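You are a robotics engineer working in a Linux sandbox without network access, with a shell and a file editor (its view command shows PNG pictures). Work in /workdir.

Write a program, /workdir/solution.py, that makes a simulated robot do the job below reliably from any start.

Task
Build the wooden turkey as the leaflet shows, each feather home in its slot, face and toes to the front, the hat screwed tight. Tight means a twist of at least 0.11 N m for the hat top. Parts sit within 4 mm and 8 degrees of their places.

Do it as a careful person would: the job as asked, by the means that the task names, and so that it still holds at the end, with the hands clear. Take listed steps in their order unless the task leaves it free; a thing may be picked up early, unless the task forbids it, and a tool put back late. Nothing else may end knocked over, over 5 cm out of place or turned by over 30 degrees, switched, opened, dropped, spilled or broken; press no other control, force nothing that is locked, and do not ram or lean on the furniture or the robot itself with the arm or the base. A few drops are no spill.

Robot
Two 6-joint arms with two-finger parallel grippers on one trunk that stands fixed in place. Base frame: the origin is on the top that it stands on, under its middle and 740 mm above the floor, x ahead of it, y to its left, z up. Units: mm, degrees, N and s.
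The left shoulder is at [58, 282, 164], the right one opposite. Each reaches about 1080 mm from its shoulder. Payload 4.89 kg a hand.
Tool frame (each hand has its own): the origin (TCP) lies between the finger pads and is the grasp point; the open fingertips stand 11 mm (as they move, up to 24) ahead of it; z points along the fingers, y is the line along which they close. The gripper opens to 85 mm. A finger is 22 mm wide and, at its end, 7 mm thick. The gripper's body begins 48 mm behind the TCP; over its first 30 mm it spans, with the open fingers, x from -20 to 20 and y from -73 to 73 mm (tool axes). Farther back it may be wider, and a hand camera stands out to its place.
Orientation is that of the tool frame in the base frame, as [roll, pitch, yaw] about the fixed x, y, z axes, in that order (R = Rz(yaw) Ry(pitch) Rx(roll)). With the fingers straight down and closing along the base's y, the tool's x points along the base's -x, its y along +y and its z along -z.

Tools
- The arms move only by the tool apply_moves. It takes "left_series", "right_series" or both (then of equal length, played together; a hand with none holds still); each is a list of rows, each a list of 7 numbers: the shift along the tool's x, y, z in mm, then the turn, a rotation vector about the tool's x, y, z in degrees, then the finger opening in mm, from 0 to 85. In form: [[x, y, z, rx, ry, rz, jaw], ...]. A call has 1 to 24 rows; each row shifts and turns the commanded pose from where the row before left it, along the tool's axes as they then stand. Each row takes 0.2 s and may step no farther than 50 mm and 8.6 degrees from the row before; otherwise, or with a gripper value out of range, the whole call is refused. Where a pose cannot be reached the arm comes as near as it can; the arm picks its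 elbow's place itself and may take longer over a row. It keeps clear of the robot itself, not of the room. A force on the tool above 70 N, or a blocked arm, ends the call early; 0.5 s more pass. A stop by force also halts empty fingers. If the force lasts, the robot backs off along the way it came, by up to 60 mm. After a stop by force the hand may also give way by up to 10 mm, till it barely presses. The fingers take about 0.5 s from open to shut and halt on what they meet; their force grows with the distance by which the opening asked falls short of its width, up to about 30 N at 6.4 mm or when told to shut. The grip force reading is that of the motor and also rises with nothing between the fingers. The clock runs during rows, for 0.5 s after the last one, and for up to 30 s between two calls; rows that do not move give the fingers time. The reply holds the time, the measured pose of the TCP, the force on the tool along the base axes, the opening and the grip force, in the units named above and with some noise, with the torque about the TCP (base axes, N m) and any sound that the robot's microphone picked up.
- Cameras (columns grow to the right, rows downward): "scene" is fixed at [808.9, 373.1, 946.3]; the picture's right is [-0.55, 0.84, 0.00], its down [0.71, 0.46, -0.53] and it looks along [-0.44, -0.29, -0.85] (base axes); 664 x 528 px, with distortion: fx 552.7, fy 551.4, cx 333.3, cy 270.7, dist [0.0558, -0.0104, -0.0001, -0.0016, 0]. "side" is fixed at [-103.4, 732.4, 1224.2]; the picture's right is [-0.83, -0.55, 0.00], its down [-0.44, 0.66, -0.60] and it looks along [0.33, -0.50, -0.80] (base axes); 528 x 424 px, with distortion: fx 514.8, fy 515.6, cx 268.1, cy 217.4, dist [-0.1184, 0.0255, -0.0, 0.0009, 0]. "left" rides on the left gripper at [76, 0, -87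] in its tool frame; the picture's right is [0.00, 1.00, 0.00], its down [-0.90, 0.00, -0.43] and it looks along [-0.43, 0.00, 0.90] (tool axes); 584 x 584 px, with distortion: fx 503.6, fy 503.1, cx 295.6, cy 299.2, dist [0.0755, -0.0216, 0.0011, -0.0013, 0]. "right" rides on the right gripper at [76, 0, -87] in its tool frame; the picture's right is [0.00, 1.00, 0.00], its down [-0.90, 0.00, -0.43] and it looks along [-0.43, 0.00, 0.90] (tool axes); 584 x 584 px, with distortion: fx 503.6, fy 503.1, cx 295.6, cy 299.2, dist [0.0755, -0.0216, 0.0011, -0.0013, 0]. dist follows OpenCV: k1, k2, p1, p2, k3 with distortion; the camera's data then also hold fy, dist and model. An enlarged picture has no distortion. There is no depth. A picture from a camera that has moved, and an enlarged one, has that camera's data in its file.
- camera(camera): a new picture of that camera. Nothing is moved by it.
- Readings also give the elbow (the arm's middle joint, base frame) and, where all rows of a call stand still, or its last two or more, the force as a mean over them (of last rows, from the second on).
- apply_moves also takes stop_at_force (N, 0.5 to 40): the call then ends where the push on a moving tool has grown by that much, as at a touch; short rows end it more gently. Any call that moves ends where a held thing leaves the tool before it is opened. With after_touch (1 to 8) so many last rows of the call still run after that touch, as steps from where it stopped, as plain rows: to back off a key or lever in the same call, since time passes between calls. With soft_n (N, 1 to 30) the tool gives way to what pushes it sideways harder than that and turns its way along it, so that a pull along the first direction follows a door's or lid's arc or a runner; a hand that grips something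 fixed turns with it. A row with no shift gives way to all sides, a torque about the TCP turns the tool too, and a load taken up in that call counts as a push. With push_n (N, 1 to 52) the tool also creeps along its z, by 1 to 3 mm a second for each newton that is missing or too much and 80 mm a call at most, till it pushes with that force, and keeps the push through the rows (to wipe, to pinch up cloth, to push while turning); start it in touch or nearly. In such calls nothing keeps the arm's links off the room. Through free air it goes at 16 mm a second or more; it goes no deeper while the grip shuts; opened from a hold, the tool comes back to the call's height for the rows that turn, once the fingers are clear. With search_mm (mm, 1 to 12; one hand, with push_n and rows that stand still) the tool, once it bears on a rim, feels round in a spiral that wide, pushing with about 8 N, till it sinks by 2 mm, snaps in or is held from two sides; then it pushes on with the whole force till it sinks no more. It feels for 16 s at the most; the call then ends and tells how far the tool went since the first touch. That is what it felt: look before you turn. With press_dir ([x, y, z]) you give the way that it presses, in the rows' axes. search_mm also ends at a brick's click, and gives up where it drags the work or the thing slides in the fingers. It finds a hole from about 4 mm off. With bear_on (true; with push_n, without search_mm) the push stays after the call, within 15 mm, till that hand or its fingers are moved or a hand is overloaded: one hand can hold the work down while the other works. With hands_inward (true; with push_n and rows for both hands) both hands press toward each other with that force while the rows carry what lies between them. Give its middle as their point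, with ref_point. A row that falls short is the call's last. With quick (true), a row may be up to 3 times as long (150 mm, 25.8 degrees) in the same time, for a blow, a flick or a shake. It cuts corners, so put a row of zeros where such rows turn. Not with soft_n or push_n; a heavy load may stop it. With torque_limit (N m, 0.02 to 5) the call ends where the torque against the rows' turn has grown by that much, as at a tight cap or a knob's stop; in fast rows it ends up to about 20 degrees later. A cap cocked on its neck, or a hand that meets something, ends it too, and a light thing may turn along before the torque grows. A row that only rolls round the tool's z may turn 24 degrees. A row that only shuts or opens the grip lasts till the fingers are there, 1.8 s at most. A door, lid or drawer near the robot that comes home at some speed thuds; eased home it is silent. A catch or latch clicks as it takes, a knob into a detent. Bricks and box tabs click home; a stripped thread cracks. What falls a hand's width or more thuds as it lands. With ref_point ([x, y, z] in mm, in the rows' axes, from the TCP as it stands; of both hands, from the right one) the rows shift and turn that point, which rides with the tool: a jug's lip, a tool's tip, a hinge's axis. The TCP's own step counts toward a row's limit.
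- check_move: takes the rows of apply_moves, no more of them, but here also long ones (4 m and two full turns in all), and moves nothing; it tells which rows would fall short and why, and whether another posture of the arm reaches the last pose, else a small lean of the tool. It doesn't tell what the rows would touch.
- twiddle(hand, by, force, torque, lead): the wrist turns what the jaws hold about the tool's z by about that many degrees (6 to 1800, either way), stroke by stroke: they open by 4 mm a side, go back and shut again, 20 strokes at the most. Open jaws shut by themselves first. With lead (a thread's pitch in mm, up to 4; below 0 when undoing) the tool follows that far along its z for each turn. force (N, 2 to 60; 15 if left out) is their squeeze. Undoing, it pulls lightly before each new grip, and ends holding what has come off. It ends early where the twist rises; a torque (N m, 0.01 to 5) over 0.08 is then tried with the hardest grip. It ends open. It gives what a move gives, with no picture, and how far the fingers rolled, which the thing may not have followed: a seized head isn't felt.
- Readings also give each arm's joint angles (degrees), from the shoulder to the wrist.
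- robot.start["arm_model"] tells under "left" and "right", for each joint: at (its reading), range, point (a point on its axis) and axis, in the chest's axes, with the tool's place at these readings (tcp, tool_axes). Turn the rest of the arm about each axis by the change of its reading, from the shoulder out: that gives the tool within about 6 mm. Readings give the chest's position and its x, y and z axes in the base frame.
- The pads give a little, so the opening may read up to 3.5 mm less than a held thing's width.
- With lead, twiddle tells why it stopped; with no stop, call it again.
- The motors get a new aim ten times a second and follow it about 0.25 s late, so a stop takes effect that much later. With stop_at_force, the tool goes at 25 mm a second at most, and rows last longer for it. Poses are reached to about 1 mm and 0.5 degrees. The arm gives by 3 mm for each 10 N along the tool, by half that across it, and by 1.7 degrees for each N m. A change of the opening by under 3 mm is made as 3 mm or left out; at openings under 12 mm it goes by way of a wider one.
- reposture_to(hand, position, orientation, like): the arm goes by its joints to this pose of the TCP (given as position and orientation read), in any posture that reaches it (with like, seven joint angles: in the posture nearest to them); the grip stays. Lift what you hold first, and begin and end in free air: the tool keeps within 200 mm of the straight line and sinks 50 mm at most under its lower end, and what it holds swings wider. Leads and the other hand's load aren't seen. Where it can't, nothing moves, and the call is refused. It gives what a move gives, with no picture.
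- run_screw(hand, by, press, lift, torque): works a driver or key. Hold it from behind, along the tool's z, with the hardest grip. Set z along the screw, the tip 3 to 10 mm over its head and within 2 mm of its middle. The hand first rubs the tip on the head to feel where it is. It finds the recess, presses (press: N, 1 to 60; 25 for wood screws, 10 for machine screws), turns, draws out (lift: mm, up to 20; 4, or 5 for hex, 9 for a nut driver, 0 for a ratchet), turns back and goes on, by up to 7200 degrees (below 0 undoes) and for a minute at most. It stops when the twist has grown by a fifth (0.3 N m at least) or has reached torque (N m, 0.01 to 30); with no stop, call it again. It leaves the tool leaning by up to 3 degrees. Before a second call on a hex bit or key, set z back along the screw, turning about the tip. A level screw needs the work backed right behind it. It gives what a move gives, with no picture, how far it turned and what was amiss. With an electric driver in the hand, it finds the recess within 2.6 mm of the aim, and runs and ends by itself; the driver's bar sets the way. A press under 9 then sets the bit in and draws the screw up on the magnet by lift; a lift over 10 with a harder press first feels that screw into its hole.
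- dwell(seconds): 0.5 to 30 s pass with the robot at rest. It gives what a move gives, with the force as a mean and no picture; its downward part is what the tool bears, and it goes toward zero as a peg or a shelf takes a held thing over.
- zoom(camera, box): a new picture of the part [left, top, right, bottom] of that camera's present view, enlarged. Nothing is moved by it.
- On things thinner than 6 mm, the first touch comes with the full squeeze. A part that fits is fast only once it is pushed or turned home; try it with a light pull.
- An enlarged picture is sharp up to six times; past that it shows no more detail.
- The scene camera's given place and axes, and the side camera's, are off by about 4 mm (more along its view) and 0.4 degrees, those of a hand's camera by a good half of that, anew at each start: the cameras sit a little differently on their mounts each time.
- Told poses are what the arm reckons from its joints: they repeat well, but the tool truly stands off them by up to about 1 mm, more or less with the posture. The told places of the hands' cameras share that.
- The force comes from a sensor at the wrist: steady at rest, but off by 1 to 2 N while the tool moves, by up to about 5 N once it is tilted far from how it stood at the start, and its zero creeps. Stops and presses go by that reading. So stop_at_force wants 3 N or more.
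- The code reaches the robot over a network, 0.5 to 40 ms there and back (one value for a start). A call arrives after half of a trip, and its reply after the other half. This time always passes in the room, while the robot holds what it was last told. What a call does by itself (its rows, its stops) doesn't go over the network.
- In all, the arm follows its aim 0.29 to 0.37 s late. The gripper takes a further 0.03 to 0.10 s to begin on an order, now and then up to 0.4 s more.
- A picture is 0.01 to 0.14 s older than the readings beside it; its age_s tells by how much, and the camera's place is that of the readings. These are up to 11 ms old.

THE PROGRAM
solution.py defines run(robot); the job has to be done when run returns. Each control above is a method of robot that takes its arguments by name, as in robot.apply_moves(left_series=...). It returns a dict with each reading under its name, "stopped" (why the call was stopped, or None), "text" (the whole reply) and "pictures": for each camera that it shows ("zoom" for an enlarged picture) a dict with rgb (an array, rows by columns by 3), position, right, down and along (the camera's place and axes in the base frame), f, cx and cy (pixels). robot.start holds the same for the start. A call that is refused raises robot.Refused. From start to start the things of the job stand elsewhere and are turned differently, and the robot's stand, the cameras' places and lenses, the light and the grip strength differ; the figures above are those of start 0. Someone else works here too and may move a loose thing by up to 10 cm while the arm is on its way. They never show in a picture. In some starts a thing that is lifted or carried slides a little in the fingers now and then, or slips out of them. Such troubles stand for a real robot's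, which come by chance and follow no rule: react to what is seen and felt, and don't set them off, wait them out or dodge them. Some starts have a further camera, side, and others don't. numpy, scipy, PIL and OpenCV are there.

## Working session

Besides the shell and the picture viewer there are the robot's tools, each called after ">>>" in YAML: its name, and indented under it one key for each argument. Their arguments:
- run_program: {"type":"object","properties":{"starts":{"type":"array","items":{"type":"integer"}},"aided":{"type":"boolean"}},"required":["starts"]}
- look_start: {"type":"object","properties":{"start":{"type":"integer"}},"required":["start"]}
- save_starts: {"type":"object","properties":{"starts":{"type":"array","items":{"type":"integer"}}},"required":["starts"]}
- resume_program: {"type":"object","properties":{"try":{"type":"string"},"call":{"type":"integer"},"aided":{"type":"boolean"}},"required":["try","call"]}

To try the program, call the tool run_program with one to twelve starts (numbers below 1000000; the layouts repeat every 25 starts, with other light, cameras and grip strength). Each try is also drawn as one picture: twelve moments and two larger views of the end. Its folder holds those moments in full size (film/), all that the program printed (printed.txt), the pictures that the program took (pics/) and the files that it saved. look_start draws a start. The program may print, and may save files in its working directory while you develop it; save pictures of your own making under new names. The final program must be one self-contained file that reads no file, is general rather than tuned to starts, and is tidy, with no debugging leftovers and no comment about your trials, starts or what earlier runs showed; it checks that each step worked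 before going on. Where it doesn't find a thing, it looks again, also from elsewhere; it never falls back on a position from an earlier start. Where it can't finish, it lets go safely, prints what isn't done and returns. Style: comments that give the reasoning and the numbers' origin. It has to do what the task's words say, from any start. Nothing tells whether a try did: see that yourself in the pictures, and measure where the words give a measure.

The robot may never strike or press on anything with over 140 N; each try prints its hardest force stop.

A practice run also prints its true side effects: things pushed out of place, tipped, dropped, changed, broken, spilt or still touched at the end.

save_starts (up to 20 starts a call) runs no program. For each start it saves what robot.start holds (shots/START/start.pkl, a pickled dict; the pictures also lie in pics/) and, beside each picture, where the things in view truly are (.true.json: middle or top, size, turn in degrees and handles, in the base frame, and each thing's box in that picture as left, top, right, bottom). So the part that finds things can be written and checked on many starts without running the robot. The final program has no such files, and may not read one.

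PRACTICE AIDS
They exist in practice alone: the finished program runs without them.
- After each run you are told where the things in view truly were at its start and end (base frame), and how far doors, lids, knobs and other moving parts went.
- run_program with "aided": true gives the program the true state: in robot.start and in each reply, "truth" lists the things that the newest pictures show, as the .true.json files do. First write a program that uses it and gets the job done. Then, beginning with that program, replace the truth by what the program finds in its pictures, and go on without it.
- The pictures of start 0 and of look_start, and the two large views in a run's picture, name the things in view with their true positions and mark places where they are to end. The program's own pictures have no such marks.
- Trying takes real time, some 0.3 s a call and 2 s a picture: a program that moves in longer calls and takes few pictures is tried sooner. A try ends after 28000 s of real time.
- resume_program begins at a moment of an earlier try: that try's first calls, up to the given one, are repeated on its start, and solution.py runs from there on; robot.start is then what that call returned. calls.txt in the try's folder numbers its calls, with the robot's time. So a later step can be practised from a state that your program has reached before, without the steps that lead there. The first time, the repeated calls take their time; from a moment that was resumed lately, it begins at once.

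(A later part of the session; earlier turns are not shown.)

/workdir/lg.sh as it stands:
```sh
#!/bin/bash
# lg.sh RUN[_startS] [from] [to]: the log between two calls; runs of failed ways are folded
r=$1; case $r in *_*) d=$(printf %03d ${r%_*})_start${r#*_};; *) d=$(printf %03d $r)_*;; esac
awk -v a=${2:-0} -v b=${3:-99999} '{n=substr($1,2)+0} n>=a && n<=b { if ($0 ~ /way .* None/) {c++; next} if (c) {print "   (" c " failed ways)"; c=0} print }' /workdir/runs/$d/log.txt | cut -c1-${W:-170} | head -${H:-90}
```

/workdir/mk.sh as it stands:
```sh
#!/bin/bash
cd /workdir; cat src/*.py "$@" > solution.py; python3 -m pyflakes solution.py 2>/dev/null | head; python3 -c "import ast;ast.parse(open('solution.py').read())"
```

```bash
cd /workdir && cat src/l_build.py
```

```text
# ---------------------------------------------------------------- building

HOME = 3.3  # a part that stops farther out of its seat than this has not gone in; 4 mm are allowed
TIGHT = 0.16  # N m; the 0.11 that is asked, and a margin for the torque reading's noise of 0.02
LEAD = 1.0  # the stud's thread is M6
SHOWING = shift(440, 110, 470) @ DOWN  # where the left hand holds a thing up to the right one's camera
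PATIENCE = 20  # so many tries are spent on one part


class Builder(Worker):

    def __init__(self, robot):
        super().__init__(robot)
        self.steps = turkey(self.scene.stand)
        self.sought = set()  # what has been looked for since the last part went in
        self.roomy = np.eye(4)  # the stand's pose when the room round it was last weighed up
        self.slides = 0
        self.presses = 0  # how often the part on the post has been pressed down
        self.inspected = False

    def open_seats(self):
        """The seats that are still empty, step by step."""
        filled = {thing.built for thing in self.scene.things}
        steps = [[seat for seat in step if seat.name not in filled] for step in self.steps]
        return [step for step in steps if step]

    # Looking at the work

    def check_site(self, arm, thing):
        """Looks at a thing that is about to be touched, and at what stands round it."""
        views, before = [self.rig.look(arm)], thing.pose
        # With a tilted grip, the camera may see only a corner of what the hand is over.
        look = self.scene.follow if self.scene.share_seen(thing.base, views[0]) > 0.15 else self.scene.may_be_there
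        if not look(thing.base, views):
            thing.base.missing = True
            raise Setback(f"the {thing.base.kind.name} is not where it was")
        if max(gap(before, thing.pose)) > 12:
            thing.missing = thing.fallen  # it may also lie otherwise than it seemed
            raise Setback(f"the {thing.base.kind.name} has been moved")
        for stray in self.scene.strays(views[0], [thing.base, *self.sought]):
            stray.missing = True
            raise Setback(f"the {stray.kind.name} is not where it was")
        return views

    def show(self, arm):
        """Lets the other hand look from the side at how a thing has slid and turned between the pads."""
        thing, viewer = arm.load, self.idle(arm)
        flip = np.eye(4) if arm.hand == "left" else MIRROR
        self.travel(arm, flip @ SHOWING @ flip)
        self.travel(viewer, flip @ aimed_at(apply(SHOWING, [0, 0, 40]), 300, 90, 70) @ flip)
        if gap(arm.pose, flip @ SHOWING @ flip)[0] > 20:
            raise Setback("the arms were in each other's way")
        fingers = Shape(gripper_solids(arm.opening)[:4])
        nearby = np.vstack([thing.corners, apply(arm.pose, block((-38, 38), (0,), (-25, 55)))])
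        views = [self.rig.look(viewer, nearby, masked=False)]
        # With the fingers measured in the same picture, the errors of the two arms cancel.
        tool = fit_pose(fingers, arm.pose, views, [1.5, 0.1, 1.5, 0.1, 0.3, 0.1], [(thing.kind.shape, thing.pose)]).pose
        shape, screens = thing.kind.shape, [(fingers, tool)]

        def weighed(start):
            fit = fit_pose(shape, start, views, [4, 0.05, 4, 0.1, 6, 0.1], screens, frame=tool)
            # A round outline fits nearly anywhere in a cluttered room; a slip of 25 mm or 120 degrees halves the odds.
            slip = np.divide(gap(tool, fit.pose @ arm.grip.tool), (25, 120))
            return replace(fit, match=self.scene.scored(thing, fit, views).match / (1 + slip @ slip))

        turned = (tool @ turn(y=angle) @ inv(arm.grip.tool) for angle in range(-90, 91, 9))
        starts = [slide_onto_edges(shape, pose, views, screens, 15, tool @ turn(x=90), (-3, 0, 3)) for pose in turned]
        fit = best_of(map(weighed, [tool @ thing.local, *starts]))
        if fit.match > GONE:
            thing.local = inv(tool) @ fit.pose
        arm.unsure = False

    def sight(self, arm, seat):
        """Measures the held thing and its seat in the same pictures, so that the camera's errors cancel."""
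        thing, carrier = arm.load, seat.carrier
        views = self.check_site(arm, carrier) if carrier else [self.rig.look(arm)]
        mouth = apply(seat.at(seat.entry), thing.kind.shape.middle * [1, 1, 0] + block((-25, 25), (-25, 25), (0,)))
        views.append(self.rig.look(arm, np.vstack([thing.corners, mouth])))
        # One camera tells badly how far off a thing is and how it leans, so these are taken from the grip.
        doubt = [0.6, 0.5, 0.05, 0.6, 0.1, 0.7] if thing.kind in FEATHERS else [2, 0.5, 0.01, 0.05, 0.05, 3]
        fit = fit_pose(thing.kind.shape, thing.pose, views, doubt, self.scene.screens([thing]), 3.0, 0.2, arm.pose)
        if arm.tries == 1 and (fit.match < 0.25 or gap(fit.pose, thing.pose)[0] > 3.5):
            arm.unsure = True
            raise Setback(f"the {thing.kind.name} has shifted in the fingers")
        thing.put(fit.pose, arm)
        if carrier:
            fit = fit_pose(carrier.kind.shape, carrier.pose, views, [3, 3, 0.3, 0.1, 0.1, 1.5],
                           self.scene.screens([carrier]), 2.5, 0.2)
            carrier.put(fit.pose)

    def confirm(self, thing, seat, views, within=HOME):
        """Tells whether the views show a thing in a seat, and notes whether it is home, within so many mm."""
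        heights = np.arange(0, seat.entry + 1, 5)
        fit = self.scene.in_seat(thing, [seat.at(height) for height in heights[:4]], views)
        if fit.match < SURE:
            fit = self.scene.in_seat(thing, [seat.at(height) for height in heights], views)
        if fit.match > FOUND:
            height = seat.height_of(fit.pose)
            thing.put(seat.at(0 if height < within else height), seat.carrier)
            thing.built = seat.name if height < within and (thing.built or not seat.screwed) else None
        return fit.match > FOUND

    def look_for(self, thing):
        """Looks for a thing where it was, then round about there, then all over the table."""
        self.sought.add(thing)
        scene, shape = self.scene, thing.kind.shape
        if thing.base.local is not None:
            views = self.look_down_on(thing.middle, shape.radius + NUDGE / 2, best_lean=45 if thing.carrier else 0)
            if thing.carrier:
                seat = Seat(thing.kind, thing.carrier, thing.local)
                seat = next((seat for step in self.steps for seat in step if seat.kind is thing.kind
                             and gap(seat.at(0), thing.pose)[0] < 5), seat)
                if scene.follow(thing.base, views[:1]) and self.confirm(thing, seat, views):
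                    return
            elif not thing.fallen and scene.follow(thing, views):
                return
            thing.built, thing.fallen = None, thing in scene.feathers or thing in scene.parts.values()
            if self.find(thing, views, thing.middle[:2] + [[-2 * NUDGE], [2 * NUDGE]]):
                return
        views = [view for arm in self.arms for view in self.survey(arm)]
        if self.find(thing, views, TABLE) and thing in scene.racks:
            scene.sort_feathers(thing, views)

    # Taking and putting

    def back_out(self, arm):
        """Notes what the fingers have lost, and leaves a tight place by the way the hand came in."""
        if arm.load and arm.width < arm.load_width - 3:
            thing, arm.load = arm.load, None
            thing.put(on_table(*thing.middle[:2]) @ thing.kind.rests[-1])
            thing.missing = thing.fallen = True
            self.sought.discard(thing)
            self.rig.set_jaw(arm, OPEN)
        if arm.way_out:
            out, clear = arm.way_out
            self.rig.glide(arm, shift(*out * max((clear - arm.pose)[:3, 3] @ out, 0)) @ arm.pose)
            arm.way_out = None

    def reach(self, plan):
        """Brings the open fingers close above a thing, looking from higher up and again from there."""
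        arm, thing, grip, rig = plan.arm, plan.thing, plan.grip, self.rig
        arm.jaw, way, kind = plan.opening, way_to_grip(thing, grip), thing.kind
        arm.misses += [way[0], way[0] @ turn(z=180)]
        self.travel(arm, way[-1], way[:1])
        arm.way_out = thing.out, way[-1]
        views = self.check_site(arm, thing)
        if thing.carrier in self.scene.racks:
            self.scene.sort_feathers(thing.carrier, views)
            thing.missing = self.scene.in_seat(thing, [thing.pose], views).match < GONE
            if thing.missing or thing.kind is not kind:
                raise Setback(f"the {kind.name} is not in that hole")
        tips = apply(thing.pose @ grip.tool, np.vstack(pad_solids(plan.opening))) @ thing.out
        height = min((thing.corners @ thing.out).max() - tips.min() + 10, HOVER)
        rig.glide(arm, shift(*height * thing.out) @ thing.pose @ grip.tool)
        self.check_site(arm, thing)

    def enclose(self, plan):
        """Brings the open fingers round a thing."""
        self.reach(plan)
        if self.rig.feel(plan.arm, plan.thing.pose @ plan.grip.tool) > 3:
            plan.thing.missing = True
            raise Setback(f"the fingers met something on their way to the {plan.thing.kind.name}")

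    def grasp(self, plan):
        self.enclose(plan)
        self.rig.set_jaw(plan.arm, 0)
        if abs(plan.arm.width - plan.grip.width) > 4:
            self.rig.set_jaw(plan.arm, plan.opening)
            plan.thing.missing = True
            raise Setback(f"the fingers missed the {plan.thing.kind.name}")
        plan.arm.misses.clear()

    def pick(self, plan):
        arm, thing = plan.arm, plan.thing
        self.grasp(plan)
        arm.load, arm.grip, arm.load_width, arm.tries = thing, plan.grip, arm.width, 0
        arm.unsure = plan.seat.carrier is not None and (thing.fallen or plan.grip.cost >= POOR)
        thing.carrier, thing.local = arm, inv(plan.grip.tool)
        self.back_out(arm)

    def slide(self, plan):
        """Drags the stand over the table."""
        arm, stand = plan.arm, plan.thing
        self.roomy, self.slides = np.eye(4), self.slides + 1
        self.grasp(plan)
        # It takes some 11 N; much more means that the stand has met something.
        self.rig.feel(arm, plan.seat.at(0) @ plan.grip.tool, 30)
        stand.put(settled(STAND.shape, arm.pose @ inv(plan.grip.tool)))
        stand.missing = True
        self.rig.set_jaw(arm, plan.opening)

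    def press_down(self, plan):
        """Frees a part that hangs cocked on the post; the fingertips meet its high side first."""
        self.reach(plan)
        plan.thing.missing = True
        self.rig.feel(plan.arm, shift(z=-10) @ plan.thing.pose @ plan.grip.tool, 2 * PUSH)

    def drag(self, plan):
        """Draws a thing over the table; the pads' rubber holds it better than the table does."""
        arm, thing = plan.arm, plan.thing
        step = (plan.seat.at(0) - thing.pose)[:3, 3]
        self.reach(plan)
        thing.missing = True
        self.rig.feel(arm, shift(z=-8) @ thing.pose @ plan.grip.tool)
        self.rig.press(arm, [arm.pose] * 4 + straight(arm.pose, shift(*step) @ arm.pose, 5.0), Z)
        thing.local = shift(*step) @ thing.pose

    def sink(self, arm, seat, height):
        """Lowers the held thing into its seat, down to that height if it can. Returns where it ended."""
        def push(force, start=None):
            left = seat.height_of(arm.load.pose) - height
            if left > 1:  # a thing that can be taken all the way is pushed till it bears
                goal = shift(*-(left + (0 if height else 4)) * seat.out) @ (arm.pose if start is None else start)
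                self.rig.feel(arm, goal, force, start)
            return seat.height_of(arm.load.pose)

        out = push(TOUCH, seat.at(seat.height_of(arm.load.pose)) @ inv(arm.load.local))
        # A feather would turn in the fingers rather than slide over the rim.
        for rim in seat.rims if seat.name and seat.kind not in FEATHERS else ():
            # The hat's thread begins 3.5 mm inside it; there it stops till it is turned.
            if rim - (1.7 if seat.screwed else 3.5) < out < rim + 3.5:
                self.rig.press(arm, [arm.pose] * 2, seat.out, search_mm=3)
                out = push(TOUCH)
        return push(PUSH) if out < seat.rims[-1] - 3.5 and not seat.screwed else out

    def insert(self, arm, seat):
        thing, rig = arm.load, self.rig
        arm.tries += 1

        def tool_at(height):
            return seat.at(height) @ inv(thing.local)

        sweep = [tool_at(0) @ turn(z=roll) for roll in (-70, 70) if seat.screwed]
        self.travel(arm, tool_at(seat.entry + STAND_OFF), [tool_at(seat.spare), *sweep])
        arm.way_out = seat.out, tool_at(seat.entry + STAND_OFF)
        for height in (12, 9):
            self.sight(arm, seat)
            tool = inv(thing.local)
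            release = Planner(self.scene, [arm]).release_height(arm.hand, thing, tool, arm.load_width, seat, 0)
            if release is None or postures_at(arm.hand, seat, tool) is None:
                raise Setback(f"there is no room to put in the {thing.kind.name} as it is held")
            rig.glide(arm, tool_at(seat.entry + height))
        out = self.sink(arm, seat, release[0])
        if out > (seat.entry - 1.7 if seat.screwed else seat.spare + HOME) or arm.width < arm.load_width - 3:
            arm.unsure = True
            raise Setback(f"the {thing.kind.name} did not go in")
        arm.load = None
        thing.put(seat.at(0), seat.carrier)
        thing.missing = True
        # What is not set down squarely on its foot may roll or topple.
        squarely = thing.kind not in FEATHERS and not thing.fallen and seat.pose[2, 2] > 0.9
        thing.fallen = not (seat.carrier or squarely)
        if seat.screwed:
            self.start_thread(arm)
            return self.screw(arm, thing, seat)
        rig.set_jaw(arm, arm.load_width + LET_GO)
        self.back_out(arm)
        if seat.carrier:
            # Seen from the end, heights tell badly. What was felt to go home need only still be there;
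            # what seems to sit high gets another look from the side.
            views = self.check_site(arm, thing) + [rig.look(arm, thing.corners)]
            self.confirm(thing, seat, views, 3 * HOME if abs(out) < HOME else HOME)
            thing.missing = seat.height_of(thing.pose) > 1 or thing.missing

    def start_thread(self, arm):
        """Gives the hat its first turn under a push, and only then lets go of it.

        After a touch the hand gives way by 2 to 3 mm, which would leave the hat on the stud's very tip."""
        touched = arm.pose
        self.rig.press(arm, [touched] * 3 + straight(touched, touched @ turn(z=60), row_turn=15), Z)
        self.rig.set_jaw(arm, arm.load_width + 2 * LET_GO)
        self.rig.glide(arm, shift(z=2) @ touched)  # so the fingertips stay 6 mm above the brim to the end

    def screw(self, arm, hat, seat):
        """Screws down the hat, round which the fingers stand, till it holds the twist."""
        hat.missing = True
        for _ in range(6):  # the thread is some 6 turns long
            self.rig.twiddle(arm, 900, TIGHT, LEAD)
            views = self.check_site(arm, hat) + [self.rig.look(arm, hat.corners)]
            if not self.confirm(hat, seat, views, 1.5 * HOME):
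                hat.missing = True
                raise Setback("the hat has come off the stud")
            if self.rig.holds_twist(arm, TIGHT - 0.02):
                if seat.height_of(hat.pose) < HOME:
                    hat.built = seat.name
                    return self.back_out(arm)
                self.rig.twiddle(arm, -360, TIGHT * 2, -LEAD)  # it binds too early: free it and start anew
        raise Setback("the hat does not get tight")

    # The job

    def inspect(self):
        """Looks the finished turkey over; what is not in its seat any more counts as missing."""
        scene = self.scene
        views = self.look_down_on(scene.stand.middle, 170)
        scene.follow(scene.stand, views[:1])
        for thing in scene.riders(scene.stand):
            if scene.shows_well(thing, views[0]):
                thing.missing = scene.in_seat(thing, [thing.pose], views).match < GONE
        self.inspected = True

    def advance(self, whim):
        """Does the next thing that the job calls for. Tells whether all is done."""
        scene = self.scene
        for arm in self.arms:
            self.back_out(arm)
        if not self.surveys:
            self.look_round()
        wanted = [seat.kind for step in self.open_seats()[:1] for seat in step]
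        due = [thing for thing in scene.things if thing.kind in wanted]
        needed = [scene.stand, *due, *(thing.base for thing in due)]
        for thing in scene.things:
            if thing.missing and (thing in needed or thing not in self.sought):
                self.look_for(thing)
        if scene.stand.missing:
            raise Setback("the stand is not to be seen")
        if not self.open_seats():
            done = self.inspected
            if not done:
                self.inspect()
            return done
        step, planner = self.open_seats()[0], Planner(scene, self.arms, whim)
        holder = next((arm for arm in self.arms if arm.load), None)
        slide = None
        if not holder and step[0].kind in FEATHERS and self.slides < 4 and max(gap(self.roomy, scene.stand.pose)) > 5:
            slide, self.roomy = planner.slide_for_room(), scene.stand.pose
        if holder:
            self.put_down(holder, planner, step)
        elif slide:
            self.slide(slide)
        else:
            self.fetch(planner, step)
        return False

    def put_down(self, arm, planner, seats):
        """Takes the held thing to one of the seats, or else to where it can be gripped anew."""
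        thing = arm.load
        if arm.unsure:
            self.show(arm)
        choices = chain([seat.turns() for seat in seats if seat.kind is thing.kind and arm.tries < 4],
                        planner.stops_for(thing) if arm.tries < 7 else [],
                        *(planner.spots_for(thing, rest) for rest in thing.kind.rests[::-1]))
        seat = next(filter(None, (planner.seat_for_load(arm, choice) for choice in choices)), None)
        if seat is None:
            raise Setback(f"there is no place to put the {thing.kind.name}")
        self.insert(arm, seat)

    def fetch(self, planner, step):
        """Takes a part to one of the step's seats, if need be by way of a stop."""
        def parts(seat):
            return [thing for thing in self.scene.known()
                    if thing.kind is seat.kind and not (thing.built or thing.missing or thing.base.missing)]

        def plans():
            for worst, seat in product((POOR, math.inf), step):
                # How the square hole of a part is turned shows well only once it stands upright.
                ready = [thing for thing in parts(seat) if thing.kind in FEATHERS or thing.pose[2, 2] > 0.9]
                yield planner.best(ready, seat.turns(), worst)
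                for thing in parts(seat):
                    yield planner.by_way_of(thing, planner.stops_for(thing), seat.turns(), worst)
            for thing in (thing for seat in step for thing in parts(seat) if not thing.carrier):
                yield from planner.ways_out_of_corner(thing)

        for thing in parts(step[0]) if step[0].kind not in FEATHERS else ():
            if thing.carrier and step[0].screwed:
                if plan := planner.best([thing], step):
                    self.enclose(plan)
                    return self.screw(plan.arm, thing, step[0])
            elif thing.carrier and self.presses < 2 and (plan := planner.press_on(thing)):
                self.presses += 1
                return self.press_down(plan)
        plan = next(filter(None, plans()), None)
        if plan is None:
            for thing in parts(step[0]):
                if not thing.carrier and (plan := planner.drag_out(thing)):
                    return self.drag(plan)
                thing.missing = True  # it may lie otherwise than it seemed
            for arm in self.arms:
                arm.misses.clear()  # with nothing else left, the grips that were given up get another chance
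            raise Setback(f"there is no way yet to mount the {step[0].name}")
        self.presses = 0
        self.pick(plan)
        if plan.arm.unsure:
            self.show(plan.arm)
        self.insert(plan.arm, plan.seat)

    def build(self):
        """Works till the turkey is finished, or one part has used up its tries."""
        tries, fewest = 0, math.inf
        while tries < PATIENCE:
            try:
                if self.advance(whim=0.7 * tries):
                    return
            except (Setback, ValueError) as setback:  # a picture that shows next to nothing may break a fit
                print(f"Trying again: {setback}.")
            left = sum(map(len, self.open_seats()))
            tries += 1
            if left < fewest:
                tries, fewest = 0, left
                self.sought.clear()

    def leave(self):
        """Sets down what is still held, and takes both hands up and away."""
        for arm in self.arms:
            for whim in range(PATIENCE):
                with suppress(Setback):
                    self.back_out(arm)
                    if arm.load:
                        self.put_down(arm, Planner(self.scene, self.arms, whim), [])
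            with suppress(Setback):
                self.back_out(arm)
                self.park(arm, self.idle(arm).balls)


def run(robot):
    builder = Builder(robot)
    builder.build()
    builder.leave()
    left = [seat.name for step in builder.open_seats() for seat in step]
    print("Not done: " + ", ".join(left) + "." if left else "The turkey is built and its hat is tight.")
```

```bash
cd /workdir && cp -r src src_v9 && cat devlog.py | head -80; ./lg.sh 64_47 45 70; echo ......; ./lg.sh 64_47 140 160
```

```text
# ======== dev logging
import pickle,time as _time,traceback,sys
np.set_printoptions(precision=1,suppress=True,linewidth=200)
G={'n':0,'calls':0,'t':0,'B':None,'cpu':_time.process_time(),'f':open('log.txt','w'),'base':0}
def log(*a): print(f"[{G['calls']} {G['t']:.0f}s]",*a,file=G['f'],flush=True)
_print=print
def print(*a,**k):
    if 'file' not in k: log('SAY',*a); a=(f"[{G['calls']}]",)+a
    _print(*a,**k)
_call=Rig.call
def call(self,control,**kw):
    r=_call(self,control,**kw); G['calls']+=1; G['t']=r.get('time',G['t']); G['last']=r
    if 'left_position' in r:
        ex=[l for l in r['text'].split('\n') if l.strip() and not l.startswith(('left_','right_','chest','time','head','truth')) and 'joints allow' not in l and not l.startswith(('hardest press','stops so far'))]
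        ex=[l.replace('the force on the tool changed by as much as was asked','TOUCH').replace('; the commanded pose is now the measured one','')[:300] for l in ex]
        if ex and control not in('camera','zoom') and not(len(ex)==1 and 'TOUCH' in ex[0]): log('  !',control,' | '.join(ex))
    if r.get('truth'): G['truth']=r['truth']
    return r
Rig.call=call
def state(B):
    T=B.scene.things
    ref=lambda c: None if c is None else c.hand if isinstance(c,Arm) else T.index(c)
    return dict(things=[(t.kind.name,t.local,ref(t.carrier),t.built,t.missing) for t in T],fallen=[t.fallen for t in T],region=B.scene.region,surveys=B.surveys,
      votes={T.index(k):v for k,v in B.scene.votes.items()},
      arms={a.hand:dict(pose=a.pose,joints=a.joints,width=a.width,jaw=a.jaw,lens=a.lens,mount=a.mount,white=a.white,load=ref(a.load),load_width=a.load_width,griptool=a.grip and a.grip.tool,tries=a.tries,unsure=a.unsure,way_out=a.way_out) for a in B.arms})
def restore(B,s):
    T=B.scene.things; K={t.kind.name:t.kind for t in T}
    ref=lambda c: None if c is None else B.rig.arms[c] if isinstance(c,str) else T[c]
    for t,(n,l,c,b,m) in zip(T,s['things']): t.kind,t.local,t.carrier,t.built,t.missing=K[n],l,ref(c),b,m
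    for t,f in zip(T,s.get('fallen',())): t.fallen=f
    B.scene.region,B.surveys=s['region'],s['surveys']; B.scene.votes={T[k]:v for k,v in s['votes'].items()}
    for a in B.arms:
        a.__dict__.update({k:v for k,v in s['arms'][a.hand].items() if k not in('pose','joints','width','aim','camera')}); a.load=ref(a.load)
        if getattr(a,'griptool',None) is not None: a.grip=Grip(a.griptool,None,0,0)
        if 'whites' in s: a.white=s['whites'][a.hand]
_look=Rig.look
def look(self,arm,points=None,masked=True):
    v=_look(self,arm,points,masked); v.n=G['calls']; B=G['B']
    d=dict(rgb=cv2.imencode('.jpg',v.rgb,[1,96])[1],f=v.f,centre=v.centre,pose=v.pose,white=v.white,depth=cv2.imencode('.png',np.clip(v.depth,0,65535).astype(np.uint16))[1],hand=arm.hand,tool=arm.pose,width=arm.width,zoom=points is not None,
           things=[(t.kind.name,t.pose,'arm' if isinstance(t.carrier,Arm) else t.carrier and t.carrier.kind.name,t.built) for t in B.scene.known()],truth=G.get('truth'),state=state(B))
    pickle.dump(d,open(f'view{v.n:04d}.pkl','wb')); return v
Rig.look=look
def wrap(cls,name,show):
    f=getattr(cls,name)
    def g(self,*a,**k):
        pre=show(self,a,None,True)
        r=f(self,*a,**k); s=show(self,a,r,pre)
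        if s: log(s)
        return r
    setattr(cls,name,g)
def P3(T): return f"({T[0,3]:.0f},{T[1,3]:.0f},{T[2,3]:.0f};{yaw_of(T):.0f}"+(f" up{T[2,2]:.2f})" if T[2,2]<.99 else ")")
wrap(Scene,'search',lambda s,a,r,p: None if p is True else f" search {a[0].kind.name} {r.match:.2f} {P3(r.pose) if r.pose is not None else ''} views {len(a[1])}")
_scored=Scene.scored
def scored(self,thing,fit,views):
    r=_scored(self,thing,fit,views); G['score']=f'{fit.match:.2f} n{fit.count:.0f} s{r.match:.2f}'; return r
Scene.scored=scored
_fit_pose=fit_pose
def fit_pose(shape,pose,views,doubt,screens=(),reach=4.0,finest=0.25,frame=None):
    r=_fit_pose(shape,pose,views,doubt,screens,reach,finest,frame)
    c=sys._getframe(1); c=c.f_back if c.f_code.co_name=='<genexpr>' else c
    if c.f_code.co_name in('sight','show') and (frame is not None or c.f_code.co_name=='show' or gap(pose,r.pose)[0]>1.5):
        F=pose if frame is None else frame
        log(f"  {c.f_code.co_name} {'thing' if frame is not None else 'other'} {r.match:.2f} n{r.count:.0f}",step_between(F,r.pose@inv(pose)@F),f'tip {gap(pose,r.pose)[0]:.1f}')
    return r
wrap(Scene,'follow',lambda s,a,r,p: a[0].pose if p is True else f"  follow {a[0].kind.name} {r} {G['score']} {step_between(p,a[0].pose)[[0,1,5]]}")
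wrap(Scene,'in_seat',lambda s,a,r,p: None if p is True else f"  in seat {a[0].kind.name} {r.match:.2f} n{r.count:.0f} {step_between(a[1][0],r.pose)}")
wrap(Builder,'show',lambda s,a,r,p: a[0].load.local if p is True else f"  SHOWN {step_between(np.eye(4),a[0].load.local@inv(p))}")
wrap(Builder,'sink',lambda s,a,r,p: None if p is True else f"  sink {a[1].name} to {a[2]:.0f}: {r:.1f}")
wrap(Builder,'look_for',lambda s,a,r,p: log('LOOK FOR',a[0].kind.name) if p is True else f"  looked: missing {a[0].missing} {P3(a[0].pose) if a[0].base.local is not None else ''}")
wrap(Rig,'feel',lambda s,a,r,p: None if p is True else f"  feel short {r:.1f} F {a[0].force}")
wrap(Rig,'holds_twist',lambda s,a,r,p: None if p is True else f"  holds twist {r}")
wrap(Rig,'set_jaw',lambda s,a,r,p: a[0].twist if p is True else f"  jaw {a[1]:.0f} -> {a[0].width} twist before {p:.2f}")
wrap(Worker,'way',lambda s,a,r,p: _time.process_time() if p is True else (f"  way {a[0].hand} {None if r is None else len(r)} {_time.process_time()-p:.1f}s" if r is None or len(r)>3 else None))
_reach=Builder.reach
def reach(self,plan):
    log('PICK',plan.thing.kind.name,plan.arm.hand,P3(plan.thing.pose),f"for {plan.seat and plan.seat.name} grip cost {plan.grip.cost:.1f} w {plan.grip.width} open {plan.opening} cpu {_time.process_time()-G['cpu']:.0f}"); return _reach(self,plan)
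Builder.reach=reach
_advance=Builder.advance
[46 81s]   follow long rack True 0.74 n207 s0.60 [-0.2 -0.1 -0.1]
[47 84s]   feel short 0.6 F [-0.1  0.   0.3]
[48 85s]   jaw 0 -> 8.0 twist before -0.00
[51 92s]   follow stand True 0.72 n313 s0.58 [-3.2 -0.1  0.1]
[52 92s]   sight thing 0.70 n145 [0.5 0.6 0.  0.3 0.  0.4] tip 0.6
[54 93s]   follow stand True 0.72 n328 s0.58 [-0.   0.2 -0.1]
[55 93s]   sight thing 0.71 n144 [ 0.9 -0.4  0.   0.1  0.1 -0.3] tip 1.4
[57 96s]   feel short 34.9 F [-0.4 -0.2  1.1]
[57 96s]   sink long red feather in slot 7 to 0: 30.9
[57 96s] SAY Trying again: the long red feather did not go in.
[61 105s]   show other 0.46 n129 [-0.   0.  -0.9  0.  -0.  -0. ] tip 0.9
[61 105s]   SHOWN [-1.9 -0.2  8.9 -0.4 -0.2 -0.1]
[64 117s]   follow stand True 0.72 n323 s0.60 [ 1.4  1.2 -0.2]
[65 117s]   sight thing 0.77 n148 [-0.9  0.3 -0.   0.3  0.1 -0. ] tip 0.7
[67 118s]   follow stand True 0.71 n325 s0.59 [-0.3  0.1 -0.1]
[68 118s]   sight thing 0.74 n151 [-0.  -0.3  0.   0.1  0.2  0.1] tip 0.7
[70 122s]   feel short 3.5 F [-0.4 -0.5  1.5]
[70 122s]   sink long red feather in slot 7 to 0: -0.6
......
[140 220s]   feel short 0.5 F [-0.6  0.   0.3]
[141 221s]   jaw 0 -> 8.0 twist before -0.01
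[144 229s]   follow stand True 0.76 n334 s0.61 [ 1. -0.  0.]
[145 229s]   sight thing 0.74 n206 [ 0.2 -0.  -0.  -0.1 -0.1 -0.2] tip 0.1
[147 230s]   follow stand True 0.73 n330 s0.60 [ 0.1  0.1 -0. ]
[148 230s]   sight thing 0.77 n207 [-0.1 -0.  -0.  -0.  -0.1 -0.3] tip 0.3
[150 233s]   feel short 29.3 F [ 0.  -0.9  1. ]
[150 233s]   sink long yellow feather in slot 5 to 0: 25.3
[150 233s] SAY Trying again: the long yellow feather did not go in.
[154 241s]   show other 0.50 n130 [ 0.4 -0.   0.4 -0.   0.1 -0. ] tip 0.6
[154 241s]   SHOWN [ 2.5  0.1  4.7  0.1 -1.1  0.5]
[156 245s]   follow stand True 0.73 n326 s0.59 [-1.4  0.2  0.1]
[157 245s]   sight thing 0.86 n209 [-1.1 -0.2 -0.   0.  -0.1 -0.2] tip 1.3
[159 247s]   follow stand True 0.71 n332 s0.56 [ 0.1  0.2 -0.1]
[160 247s]   sight thing 0.75 n165 [-0.1 -0.2 -0.  -0.1  0.1 -0. ] tip 0.1
```

```bash
cd /workdir && ./mk.sh && cp solution.py final_v9.py && wc -l solution.py && grep -n "log(\|pickle\|open(" solution.py | head
```

```text
2577 solution.py
627:        self.log = np.log(self.smooth)
759:    contrast = np.linalg.norm(np.log(profile[:, 3:-1] / profile[:, 1:-3]), axis=2)
1230:        self.white = np.log(np.full(3, 170.0))  # the table's colour as that camera saw it last
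```

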